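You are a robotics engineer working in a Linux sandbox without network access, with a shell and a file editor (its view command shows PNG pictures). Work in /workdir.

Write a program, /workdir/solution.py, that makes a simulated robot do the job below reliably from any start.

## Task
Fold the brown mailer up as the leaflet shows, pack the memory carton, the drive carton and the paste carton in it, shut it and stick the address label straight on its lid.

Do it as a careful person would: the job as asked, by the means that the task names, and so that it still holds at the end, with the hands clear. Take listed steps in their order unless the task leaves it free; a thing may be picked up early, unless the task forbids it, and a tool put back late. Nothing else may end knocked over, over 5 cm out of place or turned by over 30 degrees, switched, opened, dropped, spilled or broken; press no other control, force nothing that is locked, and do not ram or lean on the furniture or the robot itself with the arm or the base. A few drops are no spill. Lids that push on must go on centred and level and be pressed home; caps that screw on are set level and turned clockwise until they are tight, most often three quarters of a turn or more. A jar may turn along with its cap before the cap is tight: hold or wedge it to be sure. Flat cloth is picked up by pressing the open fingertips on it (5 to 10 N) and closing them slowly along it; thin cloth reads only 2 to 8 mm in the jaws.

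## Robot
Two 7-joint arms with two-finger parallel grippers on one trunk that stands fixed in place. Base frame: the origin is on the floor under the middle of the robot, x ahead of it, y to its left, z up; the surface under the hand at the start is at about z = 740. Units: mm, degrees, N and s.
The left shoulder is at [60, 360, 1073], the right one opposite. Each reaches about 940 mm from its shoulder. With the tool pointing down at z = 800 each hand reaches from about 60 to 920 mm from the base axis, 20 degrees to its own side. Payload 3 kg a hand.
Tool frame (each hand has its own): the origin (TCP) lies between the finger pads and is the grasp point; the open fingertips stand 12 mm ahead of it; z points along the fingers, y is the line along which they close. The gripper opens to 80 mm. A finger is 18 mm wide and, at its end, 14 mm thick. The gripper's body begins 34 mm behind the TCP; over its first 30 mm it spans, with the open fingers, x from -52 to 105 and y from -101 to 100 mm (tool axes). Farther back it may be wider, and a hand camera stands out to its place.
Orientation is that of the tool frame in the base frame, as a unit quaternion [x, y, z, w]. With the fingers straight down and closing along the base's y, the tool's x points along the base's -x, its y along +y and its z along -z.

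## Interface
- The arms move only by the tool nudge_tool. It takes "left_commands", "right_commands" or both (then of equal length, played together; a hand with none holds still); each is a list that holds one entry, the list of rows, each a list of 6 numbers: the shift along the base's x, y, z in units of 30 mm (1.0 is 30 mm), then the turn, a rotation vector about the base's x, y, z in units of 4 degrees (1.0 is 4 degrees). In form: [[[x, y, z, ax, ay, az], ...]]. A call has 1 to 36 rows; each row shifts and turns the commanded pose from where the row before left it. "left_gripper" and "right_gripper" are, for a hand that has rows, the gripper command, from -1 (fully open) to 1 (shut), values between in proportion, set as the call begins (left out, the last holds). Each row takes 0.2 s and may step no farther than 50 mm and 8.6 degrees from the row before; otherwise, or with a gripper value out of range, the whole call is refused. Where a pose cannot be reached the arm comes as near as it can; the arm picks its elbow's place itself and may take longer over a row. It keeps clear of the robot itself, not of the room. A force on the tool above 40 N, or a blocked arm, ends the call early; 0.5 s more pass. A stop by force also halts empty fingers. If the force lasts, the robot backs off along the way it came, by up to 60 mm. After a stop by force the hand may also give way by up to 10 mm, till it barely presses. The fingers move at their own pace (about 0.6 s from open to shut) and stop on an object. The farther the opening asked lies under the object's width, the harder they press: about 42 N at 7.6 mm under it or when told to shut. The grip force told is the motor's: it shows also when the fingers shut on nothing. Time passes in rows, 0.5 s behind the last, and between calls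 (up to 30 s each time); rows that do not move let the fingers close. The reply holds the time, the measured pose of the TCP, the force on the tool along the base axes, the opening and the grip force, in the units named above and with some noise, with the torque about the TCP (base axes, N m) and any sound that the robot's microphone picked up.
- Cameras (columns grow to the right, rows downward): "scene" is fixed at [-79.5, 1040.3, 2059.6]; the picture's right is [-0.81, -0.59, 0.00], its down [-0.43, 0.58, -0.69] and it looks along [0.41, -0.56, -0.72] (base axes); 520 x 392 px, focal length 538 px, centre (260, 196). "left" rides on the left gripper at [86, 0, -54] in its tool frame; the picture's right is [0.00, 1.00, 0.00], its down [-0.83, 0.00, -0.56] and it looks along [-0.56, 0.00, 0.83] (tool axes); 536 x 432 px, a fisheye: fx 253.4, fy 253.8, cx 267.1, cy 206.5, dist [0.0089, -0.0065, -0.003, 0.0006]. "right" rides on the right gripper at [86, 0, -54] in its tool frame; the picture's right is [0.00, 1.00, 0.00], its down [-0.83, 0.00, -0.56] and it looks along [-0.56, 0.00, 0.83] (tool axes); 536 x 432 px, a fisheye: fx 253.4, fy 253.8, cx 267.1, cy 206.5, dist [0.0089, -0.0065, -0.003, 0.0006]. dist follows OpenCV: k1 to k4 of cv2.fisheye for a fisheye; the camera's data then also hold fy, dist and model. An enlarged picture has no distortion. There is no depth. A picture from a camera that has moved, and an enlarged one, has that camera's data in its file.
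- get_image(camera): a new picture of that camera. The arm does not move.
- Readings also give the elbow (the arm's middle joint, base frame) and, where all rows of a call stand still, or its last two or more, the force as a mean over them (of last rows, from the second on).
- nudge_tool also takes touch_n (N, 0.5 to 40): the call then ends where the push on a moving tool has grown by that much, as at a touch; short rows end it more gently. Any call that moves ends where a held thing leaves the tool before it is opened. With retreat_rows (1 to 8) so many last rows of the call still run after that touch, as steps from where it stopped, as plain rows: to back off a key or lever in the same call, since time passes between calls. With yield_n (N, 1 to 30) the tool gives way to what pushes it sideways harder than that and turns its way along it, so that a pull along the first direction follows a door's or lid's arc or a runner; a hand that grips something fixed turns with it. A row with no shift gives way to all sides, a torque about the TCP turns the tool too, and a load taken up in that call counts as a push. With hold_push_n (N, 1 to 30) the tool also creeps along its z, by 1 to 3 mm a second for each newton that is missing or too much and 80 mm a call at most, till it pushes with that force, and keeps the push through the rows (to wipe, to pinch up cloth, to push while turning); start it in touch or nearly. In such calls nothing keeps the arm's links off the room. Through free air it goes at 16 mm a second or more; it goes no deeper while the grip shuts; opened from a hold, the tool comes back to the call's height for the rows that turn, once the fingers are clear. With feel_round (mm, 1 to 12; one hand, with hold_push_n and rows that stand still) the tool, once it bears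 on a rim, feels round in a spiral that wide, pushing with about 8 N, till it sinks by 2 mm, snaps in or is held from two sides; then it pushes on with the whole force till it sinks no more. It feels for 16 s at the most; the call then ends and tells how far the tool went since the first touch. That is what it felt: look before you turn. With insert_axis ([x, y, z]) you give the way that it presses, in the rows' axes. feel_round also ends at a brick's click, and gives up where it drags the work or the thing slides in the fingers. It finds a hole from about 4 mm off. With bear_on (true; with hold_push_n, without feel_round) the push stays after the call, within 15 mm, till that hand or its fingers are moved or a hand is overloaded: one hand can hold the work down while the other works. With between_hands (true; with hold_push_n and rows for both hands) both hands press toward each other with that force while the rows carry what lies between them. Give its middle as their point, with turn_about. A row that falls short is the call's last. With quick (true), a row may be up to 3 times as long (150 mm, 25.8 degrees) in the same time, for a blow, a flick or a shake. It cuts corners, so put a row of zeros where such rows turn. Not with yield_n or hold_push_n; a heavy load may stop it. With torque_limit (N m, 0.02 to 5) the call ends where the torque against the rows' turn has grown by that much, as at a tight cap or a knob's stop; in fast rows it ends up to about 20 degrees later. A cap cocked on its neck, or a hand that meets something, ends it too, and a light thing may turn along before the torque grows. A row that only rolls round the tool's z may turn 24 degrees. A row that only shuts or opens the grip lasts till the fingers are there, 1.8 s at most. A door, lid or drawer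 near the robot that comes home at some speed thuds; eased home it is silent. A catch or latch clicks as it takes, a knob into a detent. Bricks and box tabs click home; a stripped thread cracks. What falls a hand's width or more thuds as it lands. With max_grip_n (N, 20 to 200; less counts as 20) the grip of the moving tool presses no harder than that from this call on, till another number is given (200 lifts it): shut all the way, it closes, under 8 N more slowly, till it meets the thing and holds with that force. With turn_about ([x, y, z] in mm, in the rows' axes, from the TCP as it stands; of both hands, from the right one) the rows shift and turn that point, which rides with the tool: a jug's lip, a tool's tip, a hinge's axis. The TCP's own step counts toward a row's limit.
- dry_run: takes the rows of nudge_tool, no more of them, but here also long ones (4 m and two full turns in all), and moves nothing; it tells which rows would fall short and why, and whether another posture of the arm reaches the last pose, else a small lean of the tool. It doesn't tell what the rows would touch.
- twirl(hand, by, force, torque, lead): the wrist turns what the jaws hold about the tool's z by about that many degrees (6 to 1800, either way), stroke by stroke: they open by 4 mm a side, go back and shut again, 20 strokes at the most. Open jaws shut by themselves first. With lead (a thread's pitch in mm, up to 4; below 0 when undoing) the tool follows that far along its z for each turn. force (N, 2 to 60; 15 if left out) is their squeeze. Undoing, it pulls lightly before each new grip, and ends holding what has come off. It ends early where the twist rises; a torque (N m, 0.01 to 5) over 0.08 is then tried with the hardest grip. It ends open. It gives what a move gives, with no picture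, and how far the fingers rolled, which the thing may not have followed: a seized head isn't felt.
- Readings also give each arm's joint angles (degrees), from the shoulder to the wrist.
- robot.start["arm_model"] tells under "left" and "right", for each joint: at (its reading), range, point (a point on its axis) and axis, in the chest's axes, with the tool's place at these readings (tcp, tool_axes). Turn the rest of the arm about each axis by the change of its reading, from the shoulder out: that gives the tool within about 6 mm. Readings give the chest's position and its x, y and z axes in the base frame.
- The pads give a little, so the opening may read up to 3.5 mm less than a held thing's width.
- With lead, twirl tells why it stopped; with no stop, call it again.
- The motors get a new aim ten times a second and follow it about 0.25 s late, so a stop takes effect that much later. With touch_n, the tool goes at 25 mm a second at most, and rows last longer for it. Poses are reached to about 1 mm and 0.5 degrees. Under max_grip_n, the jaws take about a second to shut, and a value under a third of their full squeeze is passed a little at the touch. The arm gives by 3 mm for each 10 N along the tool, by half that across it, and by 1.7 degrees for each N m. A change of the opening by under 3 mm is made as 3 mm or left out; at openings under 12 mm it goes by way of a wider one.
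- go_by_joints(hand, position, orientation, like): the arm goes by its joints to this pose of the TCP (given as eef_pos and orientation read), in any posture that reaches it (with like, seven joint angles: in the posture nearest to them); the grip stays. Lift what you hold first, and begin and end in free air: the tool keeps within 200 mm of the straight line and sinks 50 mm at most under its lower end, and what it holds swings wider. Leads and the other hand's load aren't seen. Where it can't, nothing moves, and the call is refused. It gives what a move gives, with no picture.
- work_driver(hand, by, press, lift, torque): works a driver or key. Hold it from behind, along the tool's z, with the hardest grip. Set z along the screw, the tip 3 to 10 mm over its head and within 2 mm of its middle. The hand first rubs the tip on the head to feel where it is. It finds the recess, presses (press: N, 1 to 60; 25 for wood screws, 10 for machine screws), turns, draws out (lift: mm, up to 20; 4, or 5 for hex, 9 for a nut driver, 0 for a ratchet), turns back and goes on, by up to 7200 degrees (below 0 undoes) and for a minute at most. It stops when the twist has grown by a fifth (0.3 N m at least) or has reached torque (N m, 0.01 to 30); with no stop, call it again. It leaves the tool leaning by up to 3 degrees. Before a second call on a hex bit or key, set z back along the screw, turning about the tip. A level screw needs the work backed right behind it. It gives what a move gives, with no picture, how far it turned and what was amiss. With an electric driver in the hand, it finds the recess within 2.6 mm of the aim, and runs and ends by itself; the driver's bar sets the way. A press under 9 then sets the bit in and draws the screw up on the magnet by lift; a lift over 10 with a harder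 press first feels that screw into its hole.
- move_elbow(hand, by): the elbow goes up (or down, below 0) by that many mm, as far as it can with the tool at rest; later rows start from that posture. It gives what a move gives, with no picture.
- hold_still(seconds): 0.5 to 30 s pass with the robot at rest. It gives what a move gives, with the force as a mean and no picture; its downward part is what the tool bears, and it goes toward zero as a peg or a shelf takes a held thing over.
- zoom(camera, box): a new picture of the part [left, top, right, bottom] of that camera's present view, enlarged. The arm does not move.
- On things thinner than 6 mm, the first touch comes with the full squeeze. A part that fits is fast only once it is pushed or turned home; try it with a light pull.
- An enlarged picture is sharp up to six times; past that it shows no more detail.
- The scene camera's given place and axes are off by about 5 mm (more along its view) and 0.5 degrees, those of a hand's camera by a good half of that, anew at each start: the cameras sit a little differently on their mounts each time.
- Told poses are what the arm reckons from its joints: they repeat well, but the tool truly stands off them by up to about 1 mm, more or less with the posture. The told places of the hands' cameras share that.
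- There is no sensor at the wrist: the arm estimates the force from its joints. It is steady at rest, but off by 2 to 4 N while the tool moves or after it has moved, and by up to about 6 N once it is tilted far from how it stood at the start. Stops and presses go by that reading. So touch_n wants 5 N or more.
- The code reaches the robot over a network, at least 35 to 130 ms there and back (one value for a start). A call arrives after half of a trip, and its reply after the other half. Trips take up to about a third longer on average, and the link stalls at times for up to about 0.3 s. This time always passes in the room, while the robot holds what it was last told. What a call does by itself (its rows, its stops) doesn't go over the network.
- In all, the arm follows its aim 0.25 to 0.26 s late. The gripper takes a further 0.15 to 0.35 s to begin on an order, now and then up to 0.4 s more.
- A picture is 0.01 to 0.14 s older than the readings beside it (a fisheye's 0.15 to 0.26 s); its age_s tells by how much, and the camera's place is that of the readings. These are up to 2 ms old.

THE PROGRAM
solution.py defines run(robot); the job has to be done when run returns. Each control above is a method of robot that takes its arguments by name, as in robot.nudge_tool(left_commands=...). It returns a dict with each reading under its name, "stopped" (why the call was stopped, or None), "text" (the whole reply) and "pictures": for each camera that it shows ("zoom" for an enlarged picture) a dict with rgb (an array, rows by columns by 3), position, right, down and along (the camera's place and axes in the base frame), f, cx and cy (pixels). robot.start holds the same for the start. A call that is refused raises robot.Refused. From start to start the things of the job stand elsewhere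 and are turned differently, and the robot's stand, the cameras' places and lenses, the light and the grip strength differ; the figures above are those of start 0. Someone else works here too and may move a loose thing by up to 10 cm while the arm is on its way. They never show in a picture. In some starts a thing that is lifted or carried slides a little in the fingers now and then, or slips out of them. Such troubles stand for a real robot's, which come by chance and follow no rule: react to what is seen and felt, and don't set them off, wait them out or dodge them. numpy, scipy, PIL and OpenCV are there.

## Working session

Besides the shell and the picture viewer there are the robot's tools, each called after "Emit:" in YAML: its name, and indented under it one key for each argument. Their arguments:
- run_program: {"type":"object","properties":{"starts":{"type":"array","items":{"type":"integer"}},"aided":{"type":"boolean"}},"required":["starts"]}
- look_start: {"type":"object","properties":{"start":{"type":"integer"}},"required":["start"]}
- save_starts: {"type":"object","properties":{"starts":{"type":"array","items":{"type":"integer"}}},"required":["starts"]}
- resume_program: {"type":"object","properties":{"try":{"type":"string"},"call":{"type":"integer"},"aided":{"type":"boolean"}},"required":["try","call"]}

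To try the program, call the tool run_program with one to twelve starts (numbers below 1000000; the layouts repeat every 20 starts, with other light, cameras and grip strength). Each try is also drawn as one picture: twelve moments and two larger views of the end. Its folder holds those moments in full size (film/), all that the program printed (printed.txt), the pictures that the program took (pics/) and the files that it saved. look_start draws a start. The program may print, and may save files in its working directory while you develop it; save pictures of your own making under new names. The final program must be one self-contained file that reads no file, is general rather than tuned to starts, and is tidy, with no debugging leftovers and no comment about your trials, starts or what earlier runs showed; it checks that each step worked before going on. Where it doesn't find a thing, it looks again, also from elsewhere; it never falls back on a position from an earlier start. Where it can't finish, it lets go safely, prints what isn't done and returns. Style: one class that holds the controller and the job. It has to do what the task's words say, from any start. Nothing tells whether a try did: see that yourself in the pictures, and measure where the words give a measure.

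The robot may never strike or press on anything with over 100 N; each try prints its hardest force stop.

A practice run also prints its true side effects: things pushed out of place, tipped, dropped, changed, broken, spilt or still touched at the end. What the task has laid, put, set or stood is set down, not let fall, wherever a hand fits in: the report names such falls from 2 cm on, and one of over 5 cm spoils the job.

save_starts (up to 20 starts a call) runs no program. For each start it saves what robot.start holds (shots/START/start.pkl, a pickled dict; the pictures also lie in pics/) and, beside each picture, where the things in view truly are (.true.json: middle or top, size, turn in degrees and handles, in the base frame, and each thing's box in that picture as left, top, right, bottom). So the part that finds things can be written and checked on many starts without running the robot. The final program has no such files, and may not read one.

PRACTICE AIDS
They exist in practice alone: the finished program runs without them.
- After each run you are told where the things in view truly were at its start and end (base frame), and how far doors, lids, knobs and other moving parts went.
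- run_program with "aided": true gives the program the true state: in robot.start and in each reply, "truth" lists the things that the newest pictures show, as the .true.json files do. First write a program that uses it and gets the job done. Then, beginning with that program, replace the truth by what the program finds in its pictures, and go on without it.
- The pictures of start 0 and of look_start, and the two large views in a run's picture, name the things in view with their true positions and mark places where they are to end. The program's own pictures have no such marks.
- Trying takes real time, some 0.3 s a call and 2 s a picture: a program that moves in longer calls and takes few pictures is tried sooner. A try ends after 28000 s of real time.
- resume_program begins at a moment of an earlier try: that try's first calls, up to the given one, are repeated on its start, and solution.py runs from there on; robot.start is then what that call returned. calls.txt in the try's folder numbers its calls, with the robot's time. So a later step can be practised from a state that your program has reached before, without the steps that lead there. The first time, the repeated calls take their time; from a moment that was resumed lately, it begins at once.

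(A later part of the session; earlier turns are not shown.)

```bash
cd /workdir; cat src/a_head.py src/b_see.py src/c_plan.py
```

```text
"""Folds the mailer, packs the three cartons, shuts the lid and sticks the address label on it.

Lengths are in mm and angles in degrees. A pose is (position, rotation matrix) in the base frame.
The mailer's frame has its origin on the table under the middle of its floor, u toward the lid
and v to the left. A side is 1 for the mailer's left and -1 for its right.
"""
import cv2
import numpy as np
from scipy import ndimage
from scipy.spatial.transform import Rotation

LEFT, RIGHT = 'left', 'right'
HAND = {1: LEFT, -1: RIGHT}
X, Y, Z = np.eye(3)
TABLE = 740.0
TIP = 12.0
HALF = 1.35


def vec(*values):
    return np.array(values, float)


def unit(vector):
    return vector / np.linalg.norm(vector)


def turn(axis, degrees):
    return Rotation.from_rotvec(np.radians(degrees) * axis).as_matrix()


def polar(degrees, along, across=0.0):
    c, s = np.cos(np.radians(degrees)), np.sin(np.radians(degrees))
    return vec(along * c - across * s, along * s + across * c)


def frame(z, x):
    z = unit(z)
    x = unit(x - z * (x @ z))
    return np.column_stack([x, np.cross(z, x), z])


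def ramp(values, low, high):
    return np.clip((values - low) / (high - low), 0, 1)


def wrap(degrees):
    return (degrees + 180) % 360 - 180


def oblong(u0, u1, v0, v1):
    return [(u0, v0), (u1, v0), (u1, v1), (u0, v1)]


def mirrored(corners, su, sv):
    return [(su * u, sv * v) for u, v in corners]


EAR = [(59, 95.2), (59, 145), (65, 148), (107, 148), (121, 124), (123.3, 95.2)]
WING = [(128, 87), (130, 100), (138, 115), (153, 132), (174, 147), (208, 147), (228, 87)]
TUCK = [(234, 83), (278, 83), (291, 76), (296.5, 63)]
FRONT = [(-56.5, 95.2), (-125.3, 95.2), (-125.3, 12), (-116, 5)]
# name: parent, a point of the crease, the crease's axis, outline on the flat blank
PANELS = {
    'floor': (None, None, None, oblong(-56.5, 56.5, -98, 98)),
    'front': ('floor', (-56.5, 0), Y, FRONT + mirrored(FRONT, 1, -1)[::-1]),
    'back': ('floor', (56.5, 0), -Y, oblong(56.5, 124.5, -95.2, 95.2)),
    'lid': ('back', (124.5, 0), -Y, oblong(124.5, 234, -87, 87)),
    'tuck': ('lid', (234, 0), -Y, TUCK + mirrored(TUCK, 1, -1)[::-1]),
}
for _side, _name in HAND.items():
    PANELS.update({f'{_name} {part}': (parent, (0, _side * crease), _side * X, mirrored(corners, 1, _side))
                   for part, parent, crease, corners in (
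                       ('front ear', 'front', 95.2, mirrored(EAR, -1, 1)),
                       ('back ear', 'back', 95.2, EAR),
                       ('wing', 'lid', 87, WING),
                       ('outer', 'floor', 98, oblong(-58.5, 58.5, 98, 166.3)),
                       ('top', f'{_name} outer', 166.3, oblong(-54.5, 54.5, 166.3, 173.1)),
                       ('inner', f'{_name} top', 173.1, [(-54, 173.1), (54, 173.1), (51, 240.5), (-51, 240.5)]))})
CARTONS = {'memory': (85, 46, 16), 'drive': (98, 40, 16), 'paste': (90, 28, 17)}
LABEL_HEIGHT = 75.0

CELL = 5.0
GRID = np.stack(np.meshgrid(np.arange(100, 1100, CELL), np.arange(-650, 750, CELL), [TABLE], indexing='ij'), axis=-1)[:, :, 0]

RIGHT_SHOULDER = vec(60, -360)
WORK_PLACE = vec(485, 40, 0)
# In the mailer's frame: the blank, where the hands' bodies and the fingers come down to the height of the
# feeder and of a carton, and where the upright lid keeps a hand from a carton.
BLANK = [panel[3] for panel in PANELS.values()]
HANDS = [oblong(-200, 190, -200, 198), oblong(-200, 104, -275, 272), oblong(-110, 56, -362, 362)]
FINGERS = [oblong(70, 102, -176, 0), oblong(175, 207, -175, 0), oblong(-14, 14, -278, 0)]
BESIDE_LID = oblong(-20, 130, -258, 0)


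    # ---- Pictures ----

    def develop(self, hand, picture):
        """A picture with its colour maps, its camera's data and the parts that the robot hides."""
        rgb = np.asarray(picture['rgb'], np.float32)
        white = np.median(rgb[-22:-4, 200:336].reshape(-1, 3), axis=0)
        view = {key: picture[key] for key in ('f', 'fy', 'cx', 'cy', 'dist')}
        view.update(hand=hand, at=vec(*picture['position']),
                    axes=np.column_stack([picture[key] for key in ('right', 'down', 'along')]))
        logs = np.log(cv2.GaussianBlur(rgb * (white.mean() / white), (0, 0), 0.7) + 10)
        patch = logs[20:290:3, 110:430:3].reshape(-1, 3)
        greys = patch[np.ptp(patch, axis=1) < 0.16]
        if len(greys) > 500:
            logs -= np.median(greys - greys.mean(1, keepdims=True), axis=0)
        red, green, blue = logs.transpose(2, 0, 1)
        view['logs'] = logs
        view['card'] = ramp(red - blue, 0.06, 0.42) * ramp(green - blue - 0.5 * (red - green), -0.02, 0.06) \
            * ramp(red - green, -0.06, 0.02)
        view['memory'] = ramp(green - np.maximum(red, blue), 0.08, 0.24)
        view['drive'] = ramp(np.minimum(blue - green, (blue - red) / 2), 0.04, 0.18)
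        view['paste'] = ramp(red - green - 1.5 * np.maximum(green - blue, 0), 0.05, 0.22)
        for name in CARTONS:
            view[name] = np.maximum(view[name], ndimage.binary_erosion(ndimage.binary_fill_holes(view[name] > 0.5)))
        view['light'] = ramp(np.exp(logs.mean(2) - np.median(patch)), 0.45, 1.55)
        hidden = np.ones(red.shape, np.uint8)
        cv2.circle(hidden, (int(view['cx']), int(view['cy'])), 262, 0, -1)
        for owner in HAND.values():
            balls = self.balls(self.pose(owner), self.opening(owner))
            if owner == hand:
                balls = balls[balls[:, 3] < 45][:-1]
            else:
                arm = np.linspace(balls[-2, :3], self.reading[owner + '_elbow'], 8)
                balls = np.vstack([balls, np.column_stack([arm, np.full(8, 85)])])
            spots = self.project(view, balls[:, :3])
            sizes = np.arcsin(np.minimum(balls[:, 3] / np.linalg.norm(balls[:, :3] - view['at'], axis=1), 1))
            for spot, size in zip(spots, sizes):
                cv2.circle(hidden, (int(spot[0]), int(spot[1])), int(1.05 * view['f'] * size + 2), 1, -1)
        hidden[[0, 1, -2, -1]] = hidden[:, [0, 1, -2, -1]] = 1
        view['seen'] = 1 - hidden.astype(np.float32)
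        return view

    @staticmethod
    def balls(pose, opening):
        """Balls (x, y, z, radius) that cover a hand: fingers, body, wrist and, last, the camera."""
        parts = [(0, s * (opening / 2 + 7 + 12 * t), 5 - 38 * t, 13 + 5 * t) for s in (1, -1) for t in np.linspace(0, 1, 4)]
        parts += [(0, y, -67, 44) for y in np.linspace(-68, 68, 5)]
        parts += [(0, 0, -118, 70), (0, 0, -165, 62), (0, 0, -215, 62), (88, 0, -54, 25)]
        parts = np.array(parts, float)
        return np.column_stack([parts[:, :3] @ pose[1].T + pose[0], parts[:, 3]])

    def project(self, view, points):
        """Pixels of base-frame points in a fisheye view, allowing for how the camera sits on its mount."""
        mount = self.mounts[view['hand']]
        local = ((points - view['at']) @ view['axes'] - mount[:3]) @ turn(mount[3:], 1)
        radius = np.hypot(local[..., 0], local[..., 1]) + 1e-9
        angle = np.arctan2(radius, local[..., 2])
        bent = angle * np.polyval([*view['dist'][::-1], 1], np.minimum(angle, 1.4) ** 2) / radius
        return np.stack([view['cx'] - 0.5 + view['f'] * bent * local[..., 0],
                         view['cy'] - 0.5 + view['fy'] * bent * local[..., 1]], axis=-1)

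    @staticmethod
    def sample(image, pixels, order=1):
        return ndimage.map_coordinates(image, [pixels[..., 1], pixels[..., 0]], order=order)

    @staticmethod
    def outline(corners, step=4.0):
        """Points along a closed polygon."""
        corners = np.array(corners, float)
        return np.vstack([np.linspace(a, b, int(np.linalg.norm(b - a) / step) + 1, endpoint=False)
                          for a, b in zip(corners, np.roll(corners, -1, axis=0))])

    @staticmethod
    def spread(faces, step):
        """Points inside convex faces."""
        points = np.vstack([face.mean(0) + share * (face - face.mean(0)) for face in faces for share in (0.3, 0.6, 0.88)])
        return points[np.unique(np.round(points / step), axis=0, return_index=True)[1]]

    @staticmethod
    def placed(points, place):
        """Points of a thing that stands on the table at (x, y, heading)."""
        return points @ turn(Z, place[2]).T + vec(place[0], place[1], TABLE)

    def mailer_faces(self, folds, eye=None):
        """Outline of each panel in the mailer's frame: the face that shows from the eye, else the middle."""
        moves, faces = {}, {}
        for name, (parent, crease, axis, _) in PANELS.items():
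            rotation, shift = moves.get(parent, (np.eye(3), np.zeros(3)))
            if parent:
                bend, pivot = turn(axis, folds.get(name, 0)), vec(*crease, HALF)
                rotation, shift = rotation @ bend, shift + rotation @ (pivot - bend @ pivot)
            moves[name] = rotation, shift
            faces[name] = self.rims[name] @ rotation.T + shift
            if eye is not None:
                faces[name] += HALF * np.sign((eye - faces[name][0]) @ rotation[:, 2]) * rotation[:, 2]
        return faces

    def carton_faces(self, size):
        """The coloured faces of a carton; a white stripe runs along its top."""
        a, b, height = size[0] / 2, size[1] / 2, size[2]
        foot = oblong(-a, a, -b, b)
        faces = [[(*p, height) for p in oblong(-a, a, -0.2 * b, b)]]
        faces += [[(*p, 0), (*q, 0), (*q, height), (*p, height)] for p, q in zip(foot, foot[1:] + foot[:1])]
        return [self.outline(face, 3) for face in faces]

    def locate(self, views, colour, shape, inside, outside, guess, span, step, tries=4):
        """Looks for a thing within the span (x, y, heading) of the guess.

        The inside points should show the colour and the outside ones should not. Gives its place
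        and a score, which is above 0.5 for a good match.
        """
        maps = [(cv2.GaussianBlur(view[colour], (0, 0), 1.5) * 2 - 1) * view['seen'] for view in views]
        points = np.vstack([inside, outside])
        weights = np.r_[np.full(len(inside), 0.5 / len(inside)), np.full(len(outside), -0.5 / len(outside))]

        def ranked(centre, span, step):
            xs, ys, headings = (c + np.arange(-int(s / d), int(s / d) + 1) * d for c, s, d in zip(centre, span, step))
            shifts = np.stack(np.meshgrid(xs, ys, [TABLE], indexing='ij'), axis=-1).reshape(-1, 1, 3)
            scores = np.array([sum(self.sample(image, self.project(view, points @ turn(Z, heading).T + shifts), 0) @ weights
                                   for view, image in zip(views, maps)) for heading in headings])
            return [(scores[k].max(), vec(*shifts[scores[k].argmax(), 0, :2], wrap(headings[k])))
                    for k in np.argsort(-scores.max(1))]

        step, found = vec(*step), []
        for _, start in ranked(guess, span, step)[:tries]:
            start = ranked(start, step * 1.01, step / 3)[0][1]
            place, agree, _ = self.fit(views, colour, shape, start, (10, 10, 8))
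            seen = sum(self.sample(view['seen'], self.project(view, self.placed(points, place)), 0) @ abs(weights) for view in views)
            found.append(((ranked(place, (0, 0, 0), step)[0][0] / max(seen, 0.4) + agree) / 2, place))
        score, place = max(found, key=lambda entry: entry[0])
        return place, score

    def edges(self, view, colour, faces, reach):
        """Where the picture has the edges that belong to the silhouette of the faces.

        Gives the indices of the outline points that found one, their normals and the edges' offsets
        along them, and how many points were looking.
        """
        rings = [self.project(view, face) for face in faces]
        filled = np.zeros(view['seen'].shape, np.uint8)
        for ring in rings:
            cv2.fillPoly(filled, [np.round(ring * 8).astype(np.int32)], 1, shift=3)
        pixels = np.vstack(rings)
        tangents = np.vstack([np.roll(ring, -1, axis=0) - np.roll(ring, 1, axis=0) for ring in rings])
        normals = tangents[:, ::-1] * (1, -1) / (np.linalg.norm(tangents, axis=1, keepdims=True) + 1e-9)
        ahead, behind = (sum(self.sample(filled, pixels + s * k * normals, 0).astype(int) for k in (2, 4)) for s in (1, -1))
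        normals *= np.sign(behind - ahead)[:, None]
        steps = np.arange(-reach - 3, reach + 3.1, 0.5)
        lines = pixels[:, None] + steps[:, None] * normals[:, None]
        index = np.flatnonzero((abs(behind - ahead) == 2) & (self.sample(view['seen'], lines, 0).min(1) > 0))
        slope = -ndimage.gaussian_filter1d(self.sample(view[colour], lines[index]), 2, axis=1, order=1, mode='nearest')
        peak = (slope * np.exp(-0.5 * (steps / reach) ** 2))[:, 5:-5].argmax(1) + 5
        before, top, after = (slope[np.arange(len(index)), peak + k] for k in (-1, 0, 1))
        found = (top > (0.02 if colour == 'light' else 0.04)) & (top > 0.97 * np.maximum(before, after))
        offsets = steps[peak] + np.clip(0.25 * (after - before) / np.maximum(2 * top - before - after, 1e-6), -0.5, 0.5)
        keep = index[found]
        return keep, normals[keep], (pixels[keep] * normals[keep]).sum(1) + offsets[found], len(index)

    def fit(self, views, colour, shape, guess, slack, reaches=(10, 5, 3, 2)):
        """Fits the values of shape(values, view), a list of faces, to the edges of a colour map.

        The slack tells how far each value may be off. Gives the values, the share of the outline that
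        agrees with them, and how uncertain each value remains.
        """
        guess, slack = np.array(guess, float), np.array(slack, float)
        values = guess.copy()
        for reach in reaches:
            matches = [self.edges(view, colour, shape(values, view), reach) for view in views]

            def misses(trial):
                return np.concatenate([(self.project(view, np.vstack(shape(trial, view))[keep]) * normals).sum(1) - aims
                                       for view, (keep, normals, aims, _) in zip(views, matches)])

            miss = misses(values)
            slopes = np.column_stack([(misses(values + nudge) - miss) / 0.05 for nudge in 0.05 * np.eye(len(values))])
            change = np.zeros(len(values))
            for scale in np.geomspace(reach, reach / 4, 5):
                weights = 0.3 / (1 + ((miss + slopes @ change) / scale) ** 2) ** 2
                normal = slopes.T * weights @ slopes + np.diag(slack ** -2)
                change = -np.linalg.solve(normal, slopes.T * weights @ miss + (values - guess) / slack ** 2)
            values = values + change
        agree = np.count_nonzero(abs(misses(values)) < 1.6) / max(sum(match[3] for match in matches), 25)
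        return values, agree, np.sqrt(np.diag(np.linalg.inv(normal)))

    def mailer_shape(self, values, view, folds):
        eye = (view['at'] - vec(values[0], values[1], TABLE)) @ turn(Z, values[2])
        return [self.placed(face, values) for face in self.mailer_faces(folds, eye).values()]

    def calibrate(self, views, place):
        """Finds how both cameras sit on their mounts from views of the flat blank, and the blank's place."""
        def shape(values, view):
            self.mounts = {LEFT: values[3:9], RIGHT: values[9:]}
            return self.mailer_shape(values, view, {})

        values, agree, _ = self.fit(views, 'card', shape, [*place, *np.zeros(12)],
                                    [30, 30, 10] + [3, 3, 3, 0.35, 0.35, 0.35] * 2, (10, 6, 4, 3, 2, 2))
        return values[:3], agree

    def find_blank(self, views, folds, guess, span):
        inside = self.spread(self.mailer_faces(folds).values(), 28)
        outside = self.outline([(*p, 0) for p in oblong(-150, 320, -265, 265)], 60)
        return self.locate(views, 'card', lambda values, view: self.mailer_shape(values, view, folds),
                           inside, outside, guess, span, (24, 24, 10), 2)

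    def find_carton(self, views, name, guess, span):
        length, width, height = CARTONS[name]
        faces = self.carton_faces(CARTONS[name])
        outside = self.outline([(*p, height / 2) for p in oblong(-length / 2 - 14, length / 2 + 14, -width / 2 - 14, width / 2 + 14)], 14)
        return self.locate(views, name, lambda values, view: [self.placed(face, values) for face in faces],
                           self.spread(faces, 11), outside, guess, (span, span, 170), (12, 12, 20))

    def find_label(self, views, guess, span):
        """The label lies on the black feeder; its heading runs from its free end toward the feeder."""
        face = self.outline([(*p, LABEL_HEIGHT) for p in oblong(-42.5, 42.5, -30, 30)], 3)
        dark = [(u, v, LABEL_HEIGHT) for u in range(-2, 95, 12) for v in range(-48, 49, 12) if abs(v) > 38 or u > 50]
        return self.locate(views, 'light', lambda values, view: [self.placed(face, values)],
                           self.spread([face], 11), dark, guess, span, (14, 14, 14), 6)

    def map_table(self, views):
        """Finds the table's near and right edges and where the bare table ends at the back."""
        ring = self.placed(self.outline([(*p, 0) for p in oblong(-100, 270, -200, 200)], 10), self.place)
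        votes = np.zeros(GRID.shape[:2])
        for view in views:
            logs = cv2.GaussianBlur(view['logs'], (0, 0), 1.2)
            slope = np.hypot(*(cv2.Sobel(logs, cv2.CV_32F, 1 - k, k) / 8 for k in (0, 1))).max(2)
            smooth = (slope < 0.015) & (view['seen'] > 0) & (view['card'] < 0.3)
            patches, _ = ndimage.label(ndimage.binary_opening(smooth, iterations=2))
            hits = np.bincount(self.sample(patches, self.project(view, ring), 0), minlength=patches.max() + 1)
            hits[0] = 0
            bare = ndimage.binary_dilation((hits >= 4)[patches], iterations=3)
            pixels = self.project(view, GRID)
            votes += self.sample(view['seen'], pixels, 0) * (3.0 * self.sample(bare, pixels, 0) - 2)
        bare = ndimage.binary_opening(votes > 0, iterations=2)
        things = np.vstack([self.carton_rim(name, place) for name, place in self.cartons.items()]
                           + [self.placed(self.rims['floor'], self.place)])
        self.near_edge = min([things[:, 0].min(), *GRID[bare.sum(1) > 12, 0, 0]])
        self.right_edge = min([things[:, 1].min(), *GRID[0, bare.sum(0) > 12, 1]])
        things = np.vstack([things, self.feeder_rim(), *(self.placed(rim, self.place) for rim in self.rims.values())])
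        bare[tuple(np.clip((things - GRID[0, 0])[:, :2] // CELL, 0, np.subtract(bare.shape, 1)).astype(int).T)] = True
        ends = ndimage.grey_closing(np.where(bare, GRID[..., 0], 0).max(0), 30)
        self.back = np.column_stack([ends, GRID[0, :, 1:]])[ends > things[:, 0].mean()][::2]

    def carton_rim(self, name, place, room=0):
        length, width, _ = CARTONS[name]
        return self.placed(self.outline([(*p, 0) for p in oblong(-length / 2, length / 2, -width / 2 - room, width / 2 + room)], 12), place)

    def feeder_rim(self):
        half = [(-43, 30), (-19, 30), (-19, 60), (100, 60)]
        return self.placed(self.outline([(*p, 0) for p in half + mirrored(half, 1, -1)[::-1]], 12), self.label)

    # ---- Room to work ----

    @staticmethod
    def zone(polygons):
        """Distance to a set of polygons in the mailer's frame, below zero inside, on a raster of 2 mm."""
        free = np.ones((600, 600), np.uint8)
        for polygon in polygons:
            cv2.fillPoly(free, [np.round(np.array(polygon) / 2 + 300).astype(np.int32)], 0)
        return 2 * (ndimage.distance_transform_edt(free) - ndimage.distance_transform_edt(1 - free))

    @staticmethod
    def gaps(zone, points, places):
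        """Distances from base-frame points to a zone, with the mailer at each of the places."""
        offsets = (points[:, 0] - places[..., :1]) + 1j * (points[:, 1] - places[..., 1:2])
        local = offsets * np.exp(-1j * np.radians(places[..., 2:]))
        return zone[tuple(np.clip(part / 2 + 300.5, 0, 599).astype(int) for part in (local.imag, local.real))]

    def route(self, goals, bulge):
        """Places that the blank passes on its way to each goal."""
        shares = np.linspace(0, 1, 13)[1:, None]
        change = goals[..., None, :] - self.place
        change[..., 2] = wrap(change[..., 2])
        return self.place + shares * change + np.sin(np.pi * shares) * vec(*bulge, 0)

    def plan(self):
        """Chooses where to fold the blank, its way there, and new places for cartons that are in the way."""
        blank, hands, fingers, lid = (self.zone(polygons) for polygons in (BLANK, BLANK + HANDS, BLANK + FINGERS, [BESIDE_LID]))
        goals = np.stack(np.meshgrid(np.arange(400, 601, 10.0), np.arange(-160, 261, 10.0), np.arange(-20, 31, 5.0)), -1).reshape(-1, 3)
        feeder = self.feeder_rim()

        def lack(gap, wanted):
            return np.maximum(wanted - gap, 0) / 5

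        costs = (((goals - WORK_PLACE) / (40, 110, 15)) ** 2).sum(1)
        costs += lack(self.gaps(hands, feeder, goals).min(1), 18) ** 2 + lack(self.gaps(hands, self.back, goals).min(1), 5) ** 2
        for corner in oblong(-70, 30, -235, 235):
            spots = goals[:, :2] + polar(goals[:, 2], *corner).T
            costs += lack(spots[:, 0] - self.near_edge, 0) ** 2 + lack(spots[:, 1] - self.right_edge, 15) ** 2
        goals, costs = goals[np.argsort(costs)[:1500]], np.sort(costs)[:1500]
        in_way = {name: (self.gaps(fingers, self.carton_rim(name, place), goals).min(1) < 7)
                  | (self.gaps(lid, place[None], goals)[:, 0] < 0) for name, place in self.cartons.items()}
        options = []
        for bulge in [(0, 0)] + [polar(angle, size) for size in (35, 70, 110) for angle in range(0, 360, 45)]:
            routes = self.route(goals, bulge)
            total = costs + np.hypot(*bulge) / 40 + lack(routes[..., 0].min(1) - self.near_edge, 35) ** 2
            for points, wanted in ((feeder, 8), (self.back, 0)):
                wanted = min(wanted, self.gaps(blank, points, self.place).min())
                total += lack(self.gaps(blank, points, routes).min((1, 2)), wanted) ** 2
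            moved = {name: in_way[name] | (self.gaps(blank, self.carton_rim(name, place), routes).min((1, 2)) < 5)
                     for name, place in self.cartons.items()}
            total += 1.5 * sum(moved.values())
            options += [(total[k], routes[k], [name for name in moved if moved[name][k]]) for k in np.argsort(total)[:300]]
        options.sort(key=lambda option: option[0])
        for cost, route, names in options[:1] + options[1:40:3] + options[40:3000:25]:
            places = dict(self.cartons)
            for name in names:
                places[name] = self.parking(name, places, route, blank, fingers, lid)
                if places[name] is None:
                    break
            else:
                return route, {name: places[name] for name in names}, cost
        raise RuntimeError('there is no room to fold the mailer')

    def parking(self, name, places, route, blank, fingers, lid):
        """The nearest place where a carton is out of the way and easy to pick up again, or None."""
        spots = GRID[::2, ::2].reshape(-1, 3)
        reach = np.linalg.norm(spots[:, :2] - RIGHT_SHOULDER, axis=1)
        keep = (reach > 260) & (reach < 770) & (self.gaps(lid, spots, route[-1]) > 8) & (self.gaps(fingers, spots, route[-1]) > 20)
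        keep &= ((spots - vec(*route[-1, :2], TABLE)) @ turn(Z, route[-1, 2]))[:, 1] < -120
        keep &= spots[:, 0] < np.interp(spots[:, 1], self.back[:, 1], ndimage.minimum_filter1d(self.back[:, 0], 21)) - 70
        spots, best = spots[keep & (spots[:, 0] > self.near_edge) & (spots[:, 1] > self.right_edge)], (np.inf, None)
        for heading in range(0, 180, 30):
            rims, rooms = (spots[:, None] + self.carton_rim(name, (0, 0, heading), room) * (1, 1, 0) for room in (0, 22))

            def gap(zone, where, points=rims):
                return self.gaps(zone, points.reshape(-1, 3), where).reshape(len(where), *points.shape[:2]).min((0, 2))

            free = (rims[..., 0].min(1) > self.near_edge + 5) & (rims[..., 1].min(1) > self.right_edge + 5)
            free &= (gap(fingers, route[-1:]) > 12) & (gap(blank, np.vstack([self.place, route])) > 12)
            for other, place in places.items():
                if other != name:
                    length, width, _ = CARTONS[other]
                    local = abs((rooms - vec(*place[:2], TABLE)) @ turn(Z, place[2]))
                    free &= np.maximum(local[..., 0] - length / 2, local[..., 1] - width / 2).min(1) > 14
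            costs = np.linalg.norm(spots[:, :2] - places[name][:2], axis=1) + abs(wrap(2 * (heading - places[name][2]))) / 6
            if free.any() and costs[free].min() < best[0]:
                best = costs[free].min(), vec(*spots[free][costs[free].argmin(), :2], heading)
        return best[1]
```

```bash
cd /workdir; cat src/t1.py; cat src/t5.py; cat dev/data.py; cat dev/layouts.py | head -40; cat dev/mont.py; cat dev/geo.py | head -80
```

```text
import sys,time; sys.path.insert(0,'/workdir/dev')
from data import *
exec(open('a_head.py').read()+'class J:\n'+open('b_see.py').read()+open('c_plan.py').read()+'''
    def __init__(s):
        s.mounts={LEFT:np.zeros(6),RIGHT:np.zeros(6)}
        s.rims={n:s.outline([(*c,HALF) for c in p[3]]) for n,p in PANELS.items()}
    def pose(s,h): return vec(*s.reading[h+'_eef_pos']),Rotation.from_quat(s.reading[h+'_orientation']).as_matrix()
    def opening(s,h): return s.reading[h+'_grip_width']
''')
np.set_printoptions(precision=2,suppress=True,linewidth=200)
def views(j,D):
    W={}
    for n,(h,p,r) in D.items(): j.reading=r; W[n]=j.develop(h,p); W[n]['rgb']=p['rgb']
    return W
if __name__=='__main__':
  for s in range(100,110):
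    D,T=load(f'072_start{s}'); j=J(); W=views(j,D); t0=time.time()
    pts=j.spread(j.mailer_faces({}).values(),28)
    p,sc=j.search([W['a_l'],W['a_r']],'card',pts,np.ones(len(pts)),(480,50,0),(240,330,180),(30,30,12)); t1=time.time()
    o=[]
    for names in (('a_l','a_r','b_l','b_r'),('a_l','a_r','b_l','b_r','c_l','c_r')):
        q,ag=j.calibrate([W[n] for n in names],p); o+=[q-flat(T),round(ag,2)]
    print(s,len(pts),p-flat(T),round(sc,2),*o,j.mounts[LEFT],j.mounts[RIGHT],round(t1-t0,1),round(time.time()-t1,1))
from t1 import *
from PIL import ImageDraw
import sys
ims=[]
for run in sys.argv[1:]:
    D,T=load(run); j=J(); W=views(j,D); names=('a_l','a_r','b_l','b_r','c_l','c_r'); A=[W[n] for n in names]
    j.place,ag=j.calibrate(A,flat(T)); j.cartons={n:vec(*T[n+' carton']['centre'][:2],T[n+' carton']['yaw']) for n in CARTONS}
    t=T['address label']; j.label=vec(*t['centre'][:2],t['yaw']+90); j.map_table(A); t0=time.time()
    try: route,parks,cost=j.plan()
    except RuntimeError: route,parks,cost=j.place[None],{},-1
    print(run,j.place.round(),'->',route[-1],(route[5]-(j.place+route[-1])/2).round(),parks,round(cost,1),round(j.near_edge),round(j.right_edge),round(time.time()-t0,1))
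    sc=2.7; ys,xs=np.meshgrid(520-np.arange(380)*sc,950-np.arange(290)*sc); P=np.stack([xs,ys,xs*0+740],-1)
    px=j.project(A[1],P); im=Image.fromarray(cv2.remap(A[1]['rgb'],px[...,0].astype('f'),px[...,1].astype('f'),1)); d=ImageDraw.Draw(im)
    Q=lambda p:[((520-q[1])/sc,(950-q[0])/sc) for q in p]
    d.line(Q(j.back),fill='red'); d.line(Q([(j.near_edge,520),(j.near_edge,j.right_edge),(950,j.right_edge)]),fill='red'); d.polygon(Q(j.feeder_rim()),outline='yellow')
    for polys,c in ((BLANK,'blue'),(HANDS,'cyan'),(FINGERS+[BESIDE_LID],'magenta')):
        for p in polys: d.polygon(Q(j.placed(np.array([(*q,0) for q in p]),route[-1])),outline=c)
    for n,p in parks.items(): d.polygon(Q(j.carton_rim(n,p)),outline='white'); d.line(Q([p,j.cartons[n]]),fill='white')
    ims.append(np.array(im))
while len(ims)%5: ims.append(ims[0]*0)
Image.fromarray(np.vstack([np.hstack(ims[k:k+5]) for k in range(0,len(ims),5)])).save('/tmp/z.png')
import pickle,glob,numpy as np
from PIL import Image
def load(run):
    d=glob.glob(f'/workdir/runs/{run}')[0]; out,T=pickle.load(open(d+'/data.pkl','rb'))
    return {n:(h,dict(p,rgb=np.array(Image.open(f'{d}/{n}.png').convert('RGB'))),r) for n,h,p,r in out},T
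NOM={'brown mailer':(0,0),'lid':(179.5,0),'tuck flap':(265,0),'left inner wall':(0,206.7),'right inner wall':(0,-206.7),'left outer wall':(0,132),'right outer wall':(0,-132),'back wall':(90.5,0),'left wall top':(0,169.7),'right wall top':(0,-169.7)}
def flat(T):
    k=[n for n in NOM if n in T]; a=np.array([complex(*NOM[n]) for n in k]); b=np.array([complex(*T[n]['centre'][:2]) for n in k])
    r=np.sum((b-b.mean())*np.conj(a-a.mean())); r/=abs(r); o=b.mean()-r*a.mean(); return np.array([o.real,o.imag,np.degrees(np.angle(r))])
import json,glob,sys,numpy as np
from PIL import Image,ImageDraw
sys.path.insert(0,'/workdir/dev')
import geo,pickle
from vis import project
import cv2
def truth(s):
    T={}
    for f in glob.glob(f'/workdir/shots/{s}/pics/*.true.json'):
        t=json.load(open(f))
        for x in (t['things'] if isinstance(t,dict) else t): T[x['name']]=x
    return T
def poly(x):
    a=np.radians(x['yaw']); w,h=x['size'][0]/2,x['size'][1]/2
    return [(x['centre'][0]+i*w*np.cos(a)-j*h*np.sin(a),x['centre'][1]+i*w*np.sin(a)+j*h*np.cos(a)) for i,j in((1,1),(1,-1),(-1,-1),(-1,1))]
if __name__=='__main__':
    sc=3.6; W,H=int(1150/sc),int(950/sc); M=Image.new('RGB',(W*5,H*4))
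    for s in range(20):
        st=pickle.load(open(f'/workdir/shots/{s}/start.pkl','rb')); T=truth(s)
        ys,xs=np.meshgrid(620-np.arange(W)*sc,1100-np.arange(H)*sc); P=np.stack([xs,ys,np.full_like(xs,740)],-1)
        def warp(n):
            c=st['pictures'][n]; u,v=project(c,P); return cv2.remap(np.asarray(c['rgb']).astype(np.uint8),u.astype(np.float32),v.astype(np.float32),cv2.INTER_LINEAR)
        im=Image.fromarray(np.where((ys>0)[...,None],warp('left'),warp('right'))); d=ImageDraw.Draw(im)
        px=lambda p:[((620-y)/sc,(1100-x)/sc) for x,y in p]
        for n,c in (('label feeder','yellow'),('address label','white'),('memory carton','lime'),('drive carton','cyan'),('paste carton','red')):
            if n in T: d.polygon(px(poly(T[n])),outline=c)
        m=T['brown mailer']; R=geo.rot(geo.Z,m['yaw']+90)[:2,:2]
        for n,v in geo.PAN.items(): d.polygon(px([R@np.array(p)+m['centre'][:2] for p in v[3]]),outline='orange')
        d.text((3,3),f"{s} ({m['centre'][0]:.0f},{m['centre'][1]:.0f}) {m['yaw']+90:.0f}",fill='red'); M.paste(im,((s%5)*W,(s//5)*H))
    M.save('/tmp/z.png')
import sys,glob,os
from PIL import Image, ImageDraw
# mont.py rundir cols scale names...
d=sys.argv[1]
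if d=='last': d=sorted(glob.glob('/workdir/runs/*'))[-1]
elif not os.path.isdir(d): d=glob.glob(f'/workdir/runs/{d}*')[0]
cols=int(sys.argv[2]); sc=float(sys.argv[3])
fs=[]
for n in sys.argv[4:]: fs+=sorted(glob.glob(f'{d}/{n}.png'))
ims=[Image.open(f).convert('RGB') for f in fs]
w=int(max(i.size[0] for i in ims)*sc); h=int(max(i.size[1] for i in ims)*sc)
M=Image.new('RGB',(w*cols,h*((len(ims)+cols-1)//cols)))
for k,i in enumerate(ims):
    i=i.resize((int(i.size[0]*sc),int(i.size[1]*sc)),Image.LANCZOS); ImageDraw.Draw(i).text((3,3),os.path.basename(fs[k])[:-4],fill=(255,255,0))
    M.paste(i,((k%cols)*w,(k//cols)*h))
M.save('/tmp/z.png'); print(d,len(ims))
import numpy as np, pickle, cv2
from scipy.spatial.transform import Rotation as Rot
np.set_printoptions(precision=1, suppress=True, linewidth=200)
X,Y,Z=np.eye(3)
def V(*a): return np.array(a,float)
def rot(a,d): return Rot.from_rotvec(np.asarray(a,float)/np.linalg.norm(a)*np.radians(d)).as_matrix()
def mir(p): return [(u,-v) for u,v in p]
def rect(u0,u1,v0,v1): return [(u0,v0),(u1,v0),(u1,v1),(u0,v1)]
ear=[(60,95.5),(60,146),(63,148.5),(108,148.5),(122,124),(123.5,95.5)]
wing=[(128,87),(130,100),(138,115),(153,132),(174,147),(208,147),(228,87)]
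# name: parent, hinge point, axis, polygon
PAN={'B':(None,None,None,rect(-56.5,56.5,-98,98)),
 'FW':('B',(-56.5,0),Y,rect(-125.5,-56.5,-95.5,95.5)),'BW':('B',(56.5,0),-Y,rect(56.5,124.5,-95.5,95.5)),
 'L':('BW',(124.5,0),-Y,rect(124.5,234,-87.5,87.5)),
 'T':('L',(234,0),-Y,[(234,-83),(278,-83),(291,-76),(296.5,-63),(296.5,63),(291,76),(278,83),(234,83)])}
for s,n in ((1,'L'),(-1,'R')):
    m=(lambda p:p) if s>0 else mir
    PAN[n+'BE']=('BW',(0,s*95.2),s*X,m(ear)); PAN[n+'FE']=('FW',(0,s*95.2),s*X,m([(-u,v) for u,v in ear]))
    PAN[n+'LW']=('L',(0,s*87),s*X,m(wing))
    PAN[n+'OW']=('B',(0,s*98),s*X,m(rect(-58.5,58.5,98,166.3))); PAN[n+'WT']=(n+'OW',(0,s*166.3),s*X,m(rect(-58.5,58.5,166.3,173.1)))
    PAN[n+'IW']=(n+'WT',(0,s*173.1),s*X,m([(-54,173.1),(54,173.1),(51,240.5),(-51,240.5)]))
def sample(poly,step=7):
    p=np.array(poly,float); out=[]
    for a,b in zip(p,np.roll(p,-1,0)):
        n=max(1,int(np.linalg.norm(b-a)/3.5)); out+=[a+(b-a)*k/n for k in range(n)]
    lo,hi=p.min(0),p.max(0)
    for u in np.arange(lo[0]+3,hi[0],step):
        for v in np.arange(lo[1]+3,hi[1],step):
            if cv2.pointPolygonTest(p.astype(np.float32),(float(u),float(v)),False)>0: out.append((u,v))
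    return np.column_stack([np.array(out),np.full(len(out),1.35)])
PTS={n:sample(v[3]) for n,v in PAN.items()}
def fk(A):
    T={}
    for n,(par,h,ax,_) in PAN.items():
        if par is None: T[n]=(np.eye(3),np.zeros(3)); continue
        R=rot(ax,A.get(n,0)); c=V(*h,1.35); Rp,tp=T[par]; T[n]=(Rp@R,Rp@(c-R@c)+tp)
    return T
def cloud(A): T=fk(A); return {n:PTS[n]@T[n][0].T+T[n][1] for n in PAN}
def box(p,c,h,r=0):
    q=np.abs(p-c)-(np.array(h)-r); return np.linalg.norm(np.maximum(q,0),axis=1)+np.minimum(q.max(1),0)-r
def caps(p,a,b,r):
    a,b=V(*a),V(*b); t=np.clip((p-a)@(b-a)/((b-a)@(b-a)),0,1); return np.linalg.norm(p-a-t[:,None]*(b-a),axis=1)-r
def parts(p,g):
    out={}
    for s,n in ((1,'f+'),(-1,'f-')):
        th=14+12*np.clip((12-p[:,2])/46,0,1); q=np.column_stack([np.abs(p[:,0])-9,np.abs(s*p[:,1]-g/2-th/2)-th/2,np.abs(p[:,2]+11)-23])
        out[n]=np.linalg.norm(np.maximum(q,0),axis=1)+np.minimum(q.max(1),0)
    out['body']=box(p,V(0,0,-67),(31.5,101,33),8); out['block']=box(p,V(-41,0,-65),(11,18,23))
    out['cam']=np.minimum(box(p,V(90,0,-54),(16,14,18),3),caps(p,(31,0,-98),(88,0,-58),6))
    r=np.hypot(p[:,0],p[:,1]); out['wrist']=np.minimum(np.maximum(r-47,np.abs(p[:,2]+180)-80),box(p,V(0,0,-118),(32,90,18),10))
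    return out
def corners(g):
    c=[(x,s*y,12) for x in(-9,9) for s in(1,-1) for y in(g/2,g/2+14)]
    b=[(x,y,z) for x in(-29,29) for y in(-98,98) for z in(-36,-98)]
    return {'f':np.array(c),'body':np.array(b,float),'cam':np.array([(x,y,z) for x in(75,105) for y in(-14,14) for z in(-36,-72)],float),'block':np.array([(-52,y,z) for y in(-18,18) for z in(-42,-88)],float)}
def clear(pose,g,C,skip=()):
    """sorted list of (clearance, part, panel)"""
    p,R=pose; names=list(C); allp=np.vstack([C[n] for n in names]); idx=np.cumsum([0]+[len(C[n]) for n in names])
    S=parts((allp-p)@R,g); out=[]
    for k,dv in S.items():
        m=np.minimum.reduceat(dv,idx[:-1])
        out+=[(float(x)-1.35,k,n) for x,n in zip(m,names) if (k,n) not in skip]
    for k,c in corners(g).items():
        if (k,'table') not in skip: out.append((float((c@R.T+p)[:,2].min()),k,'table'))
    return sorted(out)
def show(c,n=4): return ' '.join(f'{k}/{p}:{x:.0f}' for x,k,p in c[:n])
def frame(z,x):
    z=np.asarray(z,float)/np.linalg.norm(z); x=np.asarray(x,float)-z*np.dot(x,z); x/=np.linalg.norm(x); return np.column_stack([x,np.cross(z,x),z])
class Fake:
    M=np.eye(3); O=np.zeros(3)
    def P(s,u,v,z): return V(u,v,z)
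    def tool(s,xdir,tilt=0):
        x=V(*xdir); x/=np.linalg.norm(x); return frame(-Z*np.cos(np.radians(tilt))-x*np.sin(np.radians(tilt)),x)
AM=pickle.load(open('/workdir/shots/14/start.pkl','rb'))['arm_model']
def arm_fk(h,q):
    m=AM[h]; R=np.eye(3); t=np.zeros(3); ax=[]; pt=[]
    for a,c,q0,qi in zip(m['axis'],m['point'],m['at'],q):
        a=V(*a); c=V(*c); ax.append(R@a); pt.append(R@c+t+V(0,0,1073)); Q=rot(a,qi-q0); t=R@(c-Q@c)+t; R=R@Q
    return R@V(*m['tcp'])+t+V(0,0,1073),R@np.array(m['tool_axes']).T,np.array(ax),np.array(pt)
def ik(h,pose,q,it=40,centre=0.0):
```

```bash
cd /workdir; ls runs | tail -32 | tr '\n' ' '; echo; cut -c1-190 runs/060_start11/printed.txt | head -70
```

```text
052_start11 053_start11 054_start11 055_start11 056_start11 057_start11 058_start11 059_start11 060_start11 060_start31 060_start51 061_start11 062_start11 063_start11 064_start4 065_start11 066_start4 067_start11 068_start11 069_start11 070_start11 071_start11 072_start100 072_start101 072_start102 072_start103 072_start104 072_start105 072_start106 072_start107 072_start108 072_start109 
flat [427.7  92.9 740. ] 10.402880576088176
[4] pin t6 l(60.8,43.0,17.1) F(-0,-1,23) w80 j64,4  | M [428, 93, 741] -80 t0  
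dz0.4 e0.8,-0.1 F9 r-0.7
[10] lift t16 r(-118.0,-23.3,58.9) F(-7,-4,4) w0 j-19,21 FW=43 | M [429, 93, 741] -79 t0  
[15] pin t21 l(120.6,46.2,17.2) F(-0,-1,21) w80 j49,11 FW=16 | M [428, 93, 742] -79 t0  
[18] lift2 t27 r(-110.6,-79.6,63.4) F(-5,-0,2) w0 j-18,17 BW=6 FW=45 | M [430, 93, 748] -79 t6  
[20] press t33 r(-20.1,-82.9,39.7) F(-13,-6,19) w0 j-13,14 FW=148 RFE=-23 | M [432, 91, 741] -77 t0  
[22] free t38 r(-110.5,-80.7,92.2) F(1,1,-1) w0 j-10,18 FW=87 RFE=-14 | M [432, 92, 742] -77 t0  
[27] front t43 r(-61.3,-64.7,59.5) F(0,-0,0) w3 j1,3 FW=86 RFE=-14 | M [431, 90, 742] -78 t0  
[28] moved t45 r(-27.7,-79.5,60.0) F(-2,2,2) w3 j4,2 FW=86 LFE=-14 RFE=-14 | M [480, 71, 742] -90 t0  
est 480.3 74.4 -90.1
[32] nip t52 l(-51.4,72.4,51.4) F(-1,1,-1) w20 j54,6 FW=86 LFE=151 RFE=-14 | M [480, 71, 742] -90 t0  
[34] rest t58 l(-58.4,111.8,101.8) F(-1,2,-1) w50 j38,17 FW=86 LFE=87 RFE=-14 | M [480, 71, 742] -90 t0  
[42] front t68 l(-59.6,65.8,58.3) F(-1,2,-1) w3 j68,7 FW=86 LFE=87 RFE=-14 | M [481, 72, 742] -90 t0  
[46] nip t76 r(-52.2,-71.7,53.5) F(1,-0,3) w20 j13,6 FW=86 LFE=87 RFE=158 | M [481, 72, 742] -90 t0  
[48] rest t81 r(-59.2,-111.4,102.7) F(2,1,-0) w50 j17,15 FW=86 LFE=87 RFE=90 | M [481, 72, 742] -90 t0  
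[57] pin t92 r(100.2,-59.0,15.9) F(-2,-0,23) w80 j4,24 FW=86 RFE=90 | M [481, 72, 742] -90 t0  
dz0.4 e1.0,-0.6 F9 r-2.8
[65] lift t105 l(87.0,138.5,50.2) F(-2,6,4) w0 j4,23 LBE=45 | M [482, 71, 742] -90 t0  
[69] lift2 t112 l(86.1,123.9,51.5) F(-2,1,-2) w0 j5,23 LBE=66 LFE=87 | M [482, 71, 742] -90 t0  
[70] arc t114 l(85.8,69.6,35.1) F(-0,1,1) w0 j12,20 LBE=148 LFE=87 | M [482, 71, 742] -90 t0  
[72] free t119 l(85.2,131.4,78.3) F(-1,-1,-2) w0 j7,25 LBE=84 LFE=87 | M [482, 71, 742] -90 t0  
[80] pin t129 l(135.1,60.2,16.0) F(-1,-0,21) w80 j13,23 LBE=84 LFE=87 | M [481, 71, 742] -90 t0  
dz0.2 e-0.0,0.4 F9 r3.4
[87] lift t140 r(86.0,-144.5,50.0) F(-2,-6,5) w0 j-7,28 LBE=84 RBE=45 RFE=90 | M [481, 73, 742] -90 t0  
[91] lift2 t147 r(86.5,-130.3,51.5) F(-0,-2,3) w0 j-6,29 LBE=84 RBE=66 RFE=90 | M [481, 73, 742] -90 t0  
[92] arc t150 r(85.1,-69.1,35.3) F(2,-0,3) w0 j-3,25 LBE=84 RBE=152 RFE=90 | M [481, 73, 742] -90 t0  
[94] free t155 r(85.2,-131.2,78.2) F(-1,2,-1) w0 j-4,29 LBE=84 RBE=86 RFE=90 | M [481, 73, 742] -90 t0  
dz0.1 e-0.4,-0.0 F9 r3.6
[102] lift t167 r(190.7,-141.0,54.8) F(3,-7,4) w0 j-7,40 LBE=84 LFE=87 RBE=86 RLW=45 | M [482, 73, 742] -90 t0  
[106] lift2 t173 r(190.8,-125.3,55.5) F(-0,-1,-0) w0 j-7,41 LBE=84 LFE=87 RBE=86 RLW=66 | M [482, 73, 742] -90 t0  
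[107] arc t174 r(191.0,-85.8,61.6) F(1,-2,1) w0 j-3,38 LBE=84 LFE=87 RBE=86 RLW=109 | M [482, 73, 742] -90 t0  
[109] free t179 r(191.3,-145.2,74.4) F(1,1,1) w0 j-8,42 LBE=84 LFE=87 RBE=86 RLW=59 | M [482, 73, 742] -90 t0  
  !! 112 left err 2.9 0.4 
[114] pin t186 l(1.5,200.2,15.4) F(1,-3,23) w80 j17,8 LBE=84 LFE=87 RBE=86 RLW=59 | M [482, 73, 742] -90 t0  
[119] grasp t193 r(190.3,-111.5,43.3) F(-1,-3,1) w3 j36,30 LBE=84 LFE=87 RBE=86 RLW=62 | M [482, 73, 742] -90 t0  
[120] carry t198 r(48.2,-136.5,136.6) F(5,-6,2) w3 j31,24 LBE=84 LFE=87 L=8 RBE=86 RFE=90 | M [479, 73, 742] -90 t1  
[122] down t204 r(136.2,-131.9,110.6) F(-1,-3,1) w3 j56,-2 BW=43 LBE=84 LFE=87 L=2 RBE=86 RLW=24 | M [481, 73, 743] -90 t1  
[123] rest t206 r(136.7,-131.2,110.8) F(1,-3,1) w76 j56,-3 BW=42 LBE=84 LFE=87 RBE=86 RLW=24 | M [481, 73, 742] -90 t0  
[124] at corner t209 r(179.0,-84.9,117.1) F(2,-2,2) w76 j23,64 BW=42 LBE=84 LFE=87 RBE=86 RLW=24 | M [481, 73, 742] -90 t0  
[125] corner t211 r(178.6,-84.9,117.0) F(0,-1,1) w3 j23,64 BW=42 LBE=84 LFE=87 RBE=86 | M [481, 73, 742] -90 t0  
[126] up t213 r(44.4,-85.7,169.2) F(2,-2,0) w3 j27,0 LBE=84 LFE=87 L=9 RBE=86 RLW=2 | M [481, 73, 742] -90 t0  
[127] seated t215 r(44.4,-85.1,169.2) F(0,-2,9) w3 j27,0 LBE=84 LFE=87 L=10 RBE=86 RLW=2 | M [481, 73, 742] -90 t0  
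[129] unpinned t216 l(-2.2,201.1,54.1) F(-0,1,-1) w80 j16,14 LBE=84 LFE=87 L=10 RBE=86 RLW=2 | M [481, 73, 742] -90 t0  
dz0.0 e-0.2,0.1 F4 r-3.6
[136] lift t228 l(-0.8,228.8,59.9) F(-2,5,1) w0 j24,16 LBE=84 LFE=87 LIW=27 LWT=16 L=11 RBE=86 RLW=3 | M [482, 70, 741] -89 t0  
[140] lift2 t235 l(0.1,219.9,64.7) F(-1,2,-1) w0 j22,17 LBE=84 LFE=87 LIW=36 LOW=3 LWT=17 L=10 RBE=86 RLW=3 | M [482, 71, 741] -89 t0  
[141] arc t237 l(0.2,161.6,69.7) F(-3,2,-1) w0 j20,19 LBE=84 LFE=87 LIW=97 LWT=15 L=10 RBE=86 RLW=3 | M [482, 71, 741] -89 t0  
[143] free t240 l(0.4,235.4,85.1) F(-1,1,-1) w0 j16,20 LBE=84 LFE=87 LIW=51 LWT=5 L=10 RBE=86 RLW=3 | M [482, 72, 741] -89 t0  
[145] insert t243 l(-0.2,194.0,53.6) F(-1,0,-0) w45 j84,23 LBE=84 LFE=87 LIW=51 LWT=5 L=10 RBE=86 RLW=3 | M [482, 72, 741] -89 t0  
[147] grasp t246 l(-0.1,194.0,53.7) F(-1,-2,0) w3 j84,24 LBE=84 LFE=87 LIW=58 LWT=6 L=10 RBE=86 RLW=3 | M [482, 73, 741] -89 t0  
[148] carry50 t248 l(-0.1,137.8,112.0) F(-1,1,-2) w3 j-4,19 LBE=84 LFE=87 LIW=46 LLW=-2 LOW=47 LWT=6 L=11 RBE=86 RLW=3 | M [482, 73, 742] -89 t0  
[149] carry t250 l(-0.8,75.2,125.2) F(-4,4,5) w3 j-11,39 BW=85 LBE=89 LFE=89 LIW=30 LOW=85 LWT=3 L=12 RLW=3 | M [480, 71, 741] -90 t0  
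[153] rest t259 l(-0.4,136.4,159.7) F(-1,-0,-1) w58 j-20,26 LBE=84 LFE=87 LIW=44 LOW=45 LWT=3 L=12 RBE=86 RLW=2 | M [480, 72, 741] -90 t0  
CALL 153
[155] s1 t264 l(-6.3,138.2,67.6) F(-3,3,1) w59 j5,-1 LBE=85 LFE=87 LIW=86 LOW=59 LWT=10 L=11 RBE=86 RLW=2 | M [480, 72, 741] -90 t0  
[156] s2 t265 l(-5.5,93.1,77.1) F(-0,0,0) w58 j12,-6 FW=86 LBE=89 LFE=89 LIW=78 LOW=86 LWT=9 L=11 RLW=3 | M [480, 72, 741] -90 t0  
[157] s3 t267 l(-6.1,73.2,71.4) F(-1,0,0) w58 j-43,4 FW=86 LBE=89 LFE=89 LIW=93 LOW=89 LWT=12 L=11 RLW=3 | M [481, 73, 741] -89 t0  
[158] s5 t268 l(-5.8,78.9,50.2) F(-1,-2,1) w39 j-64,18 FW=86 LBE=89 LFE=89 LIW=127 LOW=88 LWT=13 L=11 RLW=4 | M [481, 71, 741] -89 t0  
[159] s6 t270 l(-5.7,86.1,47.7) F(-1,-4,-1) w25 j-67,20 FW=86 LBE=90 LFE=90 LIW=138 LOW=90 LWT=16 L=10 RLW=3 | M [481, 73, 741] -90 t0  
[160] pinch t271 l(-5.7,94.6,46.9) F(-1,-1,0) w10 j-68,20 FW=86 LBE=90 LFE=90 LIW=126 LOW=90 LWT=50 L=10 RLW=3 | M [481, 75, 742] -90 t0  

[161] open30 t273 l(-5.8,84.7,45.4) F(-1,2,-1) w30 j-71,23 FW=86 LBE=89 LFE=89 LIW=116 LOW=89 LWT=36 L=10 RLW=3 | M [481, 74, 742] -90 t0  
[162] palm t276 l(-5.8,84.1,42.9) F(-1,2,16) w31 j-72,24 FW=86 LBE=89 LFE=89 LIW=108 LOW=89 LWT=46 L=10 RLW=3 | M [481, 74, 741] -90 t0  
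  STOP 163 stopped in row 2 (left hand): the held thing left the tool; the commanded pose is now the measured one
[163] ease t277 l(-6.1,84.9,44.3) F(-1,-1,-1) w30 j-74,25 FW=86 LBE=89 LFE=89 LIW=116 LOW=89 LWT=38 L=10 RLW=3 | M [481, 73, 742] -90 t0 stopped in row 2 (left hand): the held thing left the
[164] pinch2 t279 l(-6.2,94.7,45.5) F(-1,-1,-1) w9 j-78,28 FW=86 LBE=90 LFE=90 LIW=124 LOW=90 LWT=54 L=9 RLW=2 | M [481, 75, 742] -90 t1  

[166] up t282 l(-6.1,94.2,115.6) F(-0,-0,-1) w40 j-58,29 FW=86 LBE=85 LFE=87 LIW=74 LOW=50 LWT=26 L=10 RLW=2 | M [481, 76, 743] -90 t1  
[167] look t282 l(-6.1,94.2,115.6) F(-0,-0,-1) w40 j-58,29 FW=86 LBE=85 LFE=87 LIW=74 LOW=50 LWT=26 L=10 RLW=2 | M [481, 76, 743] -90 t1  
```

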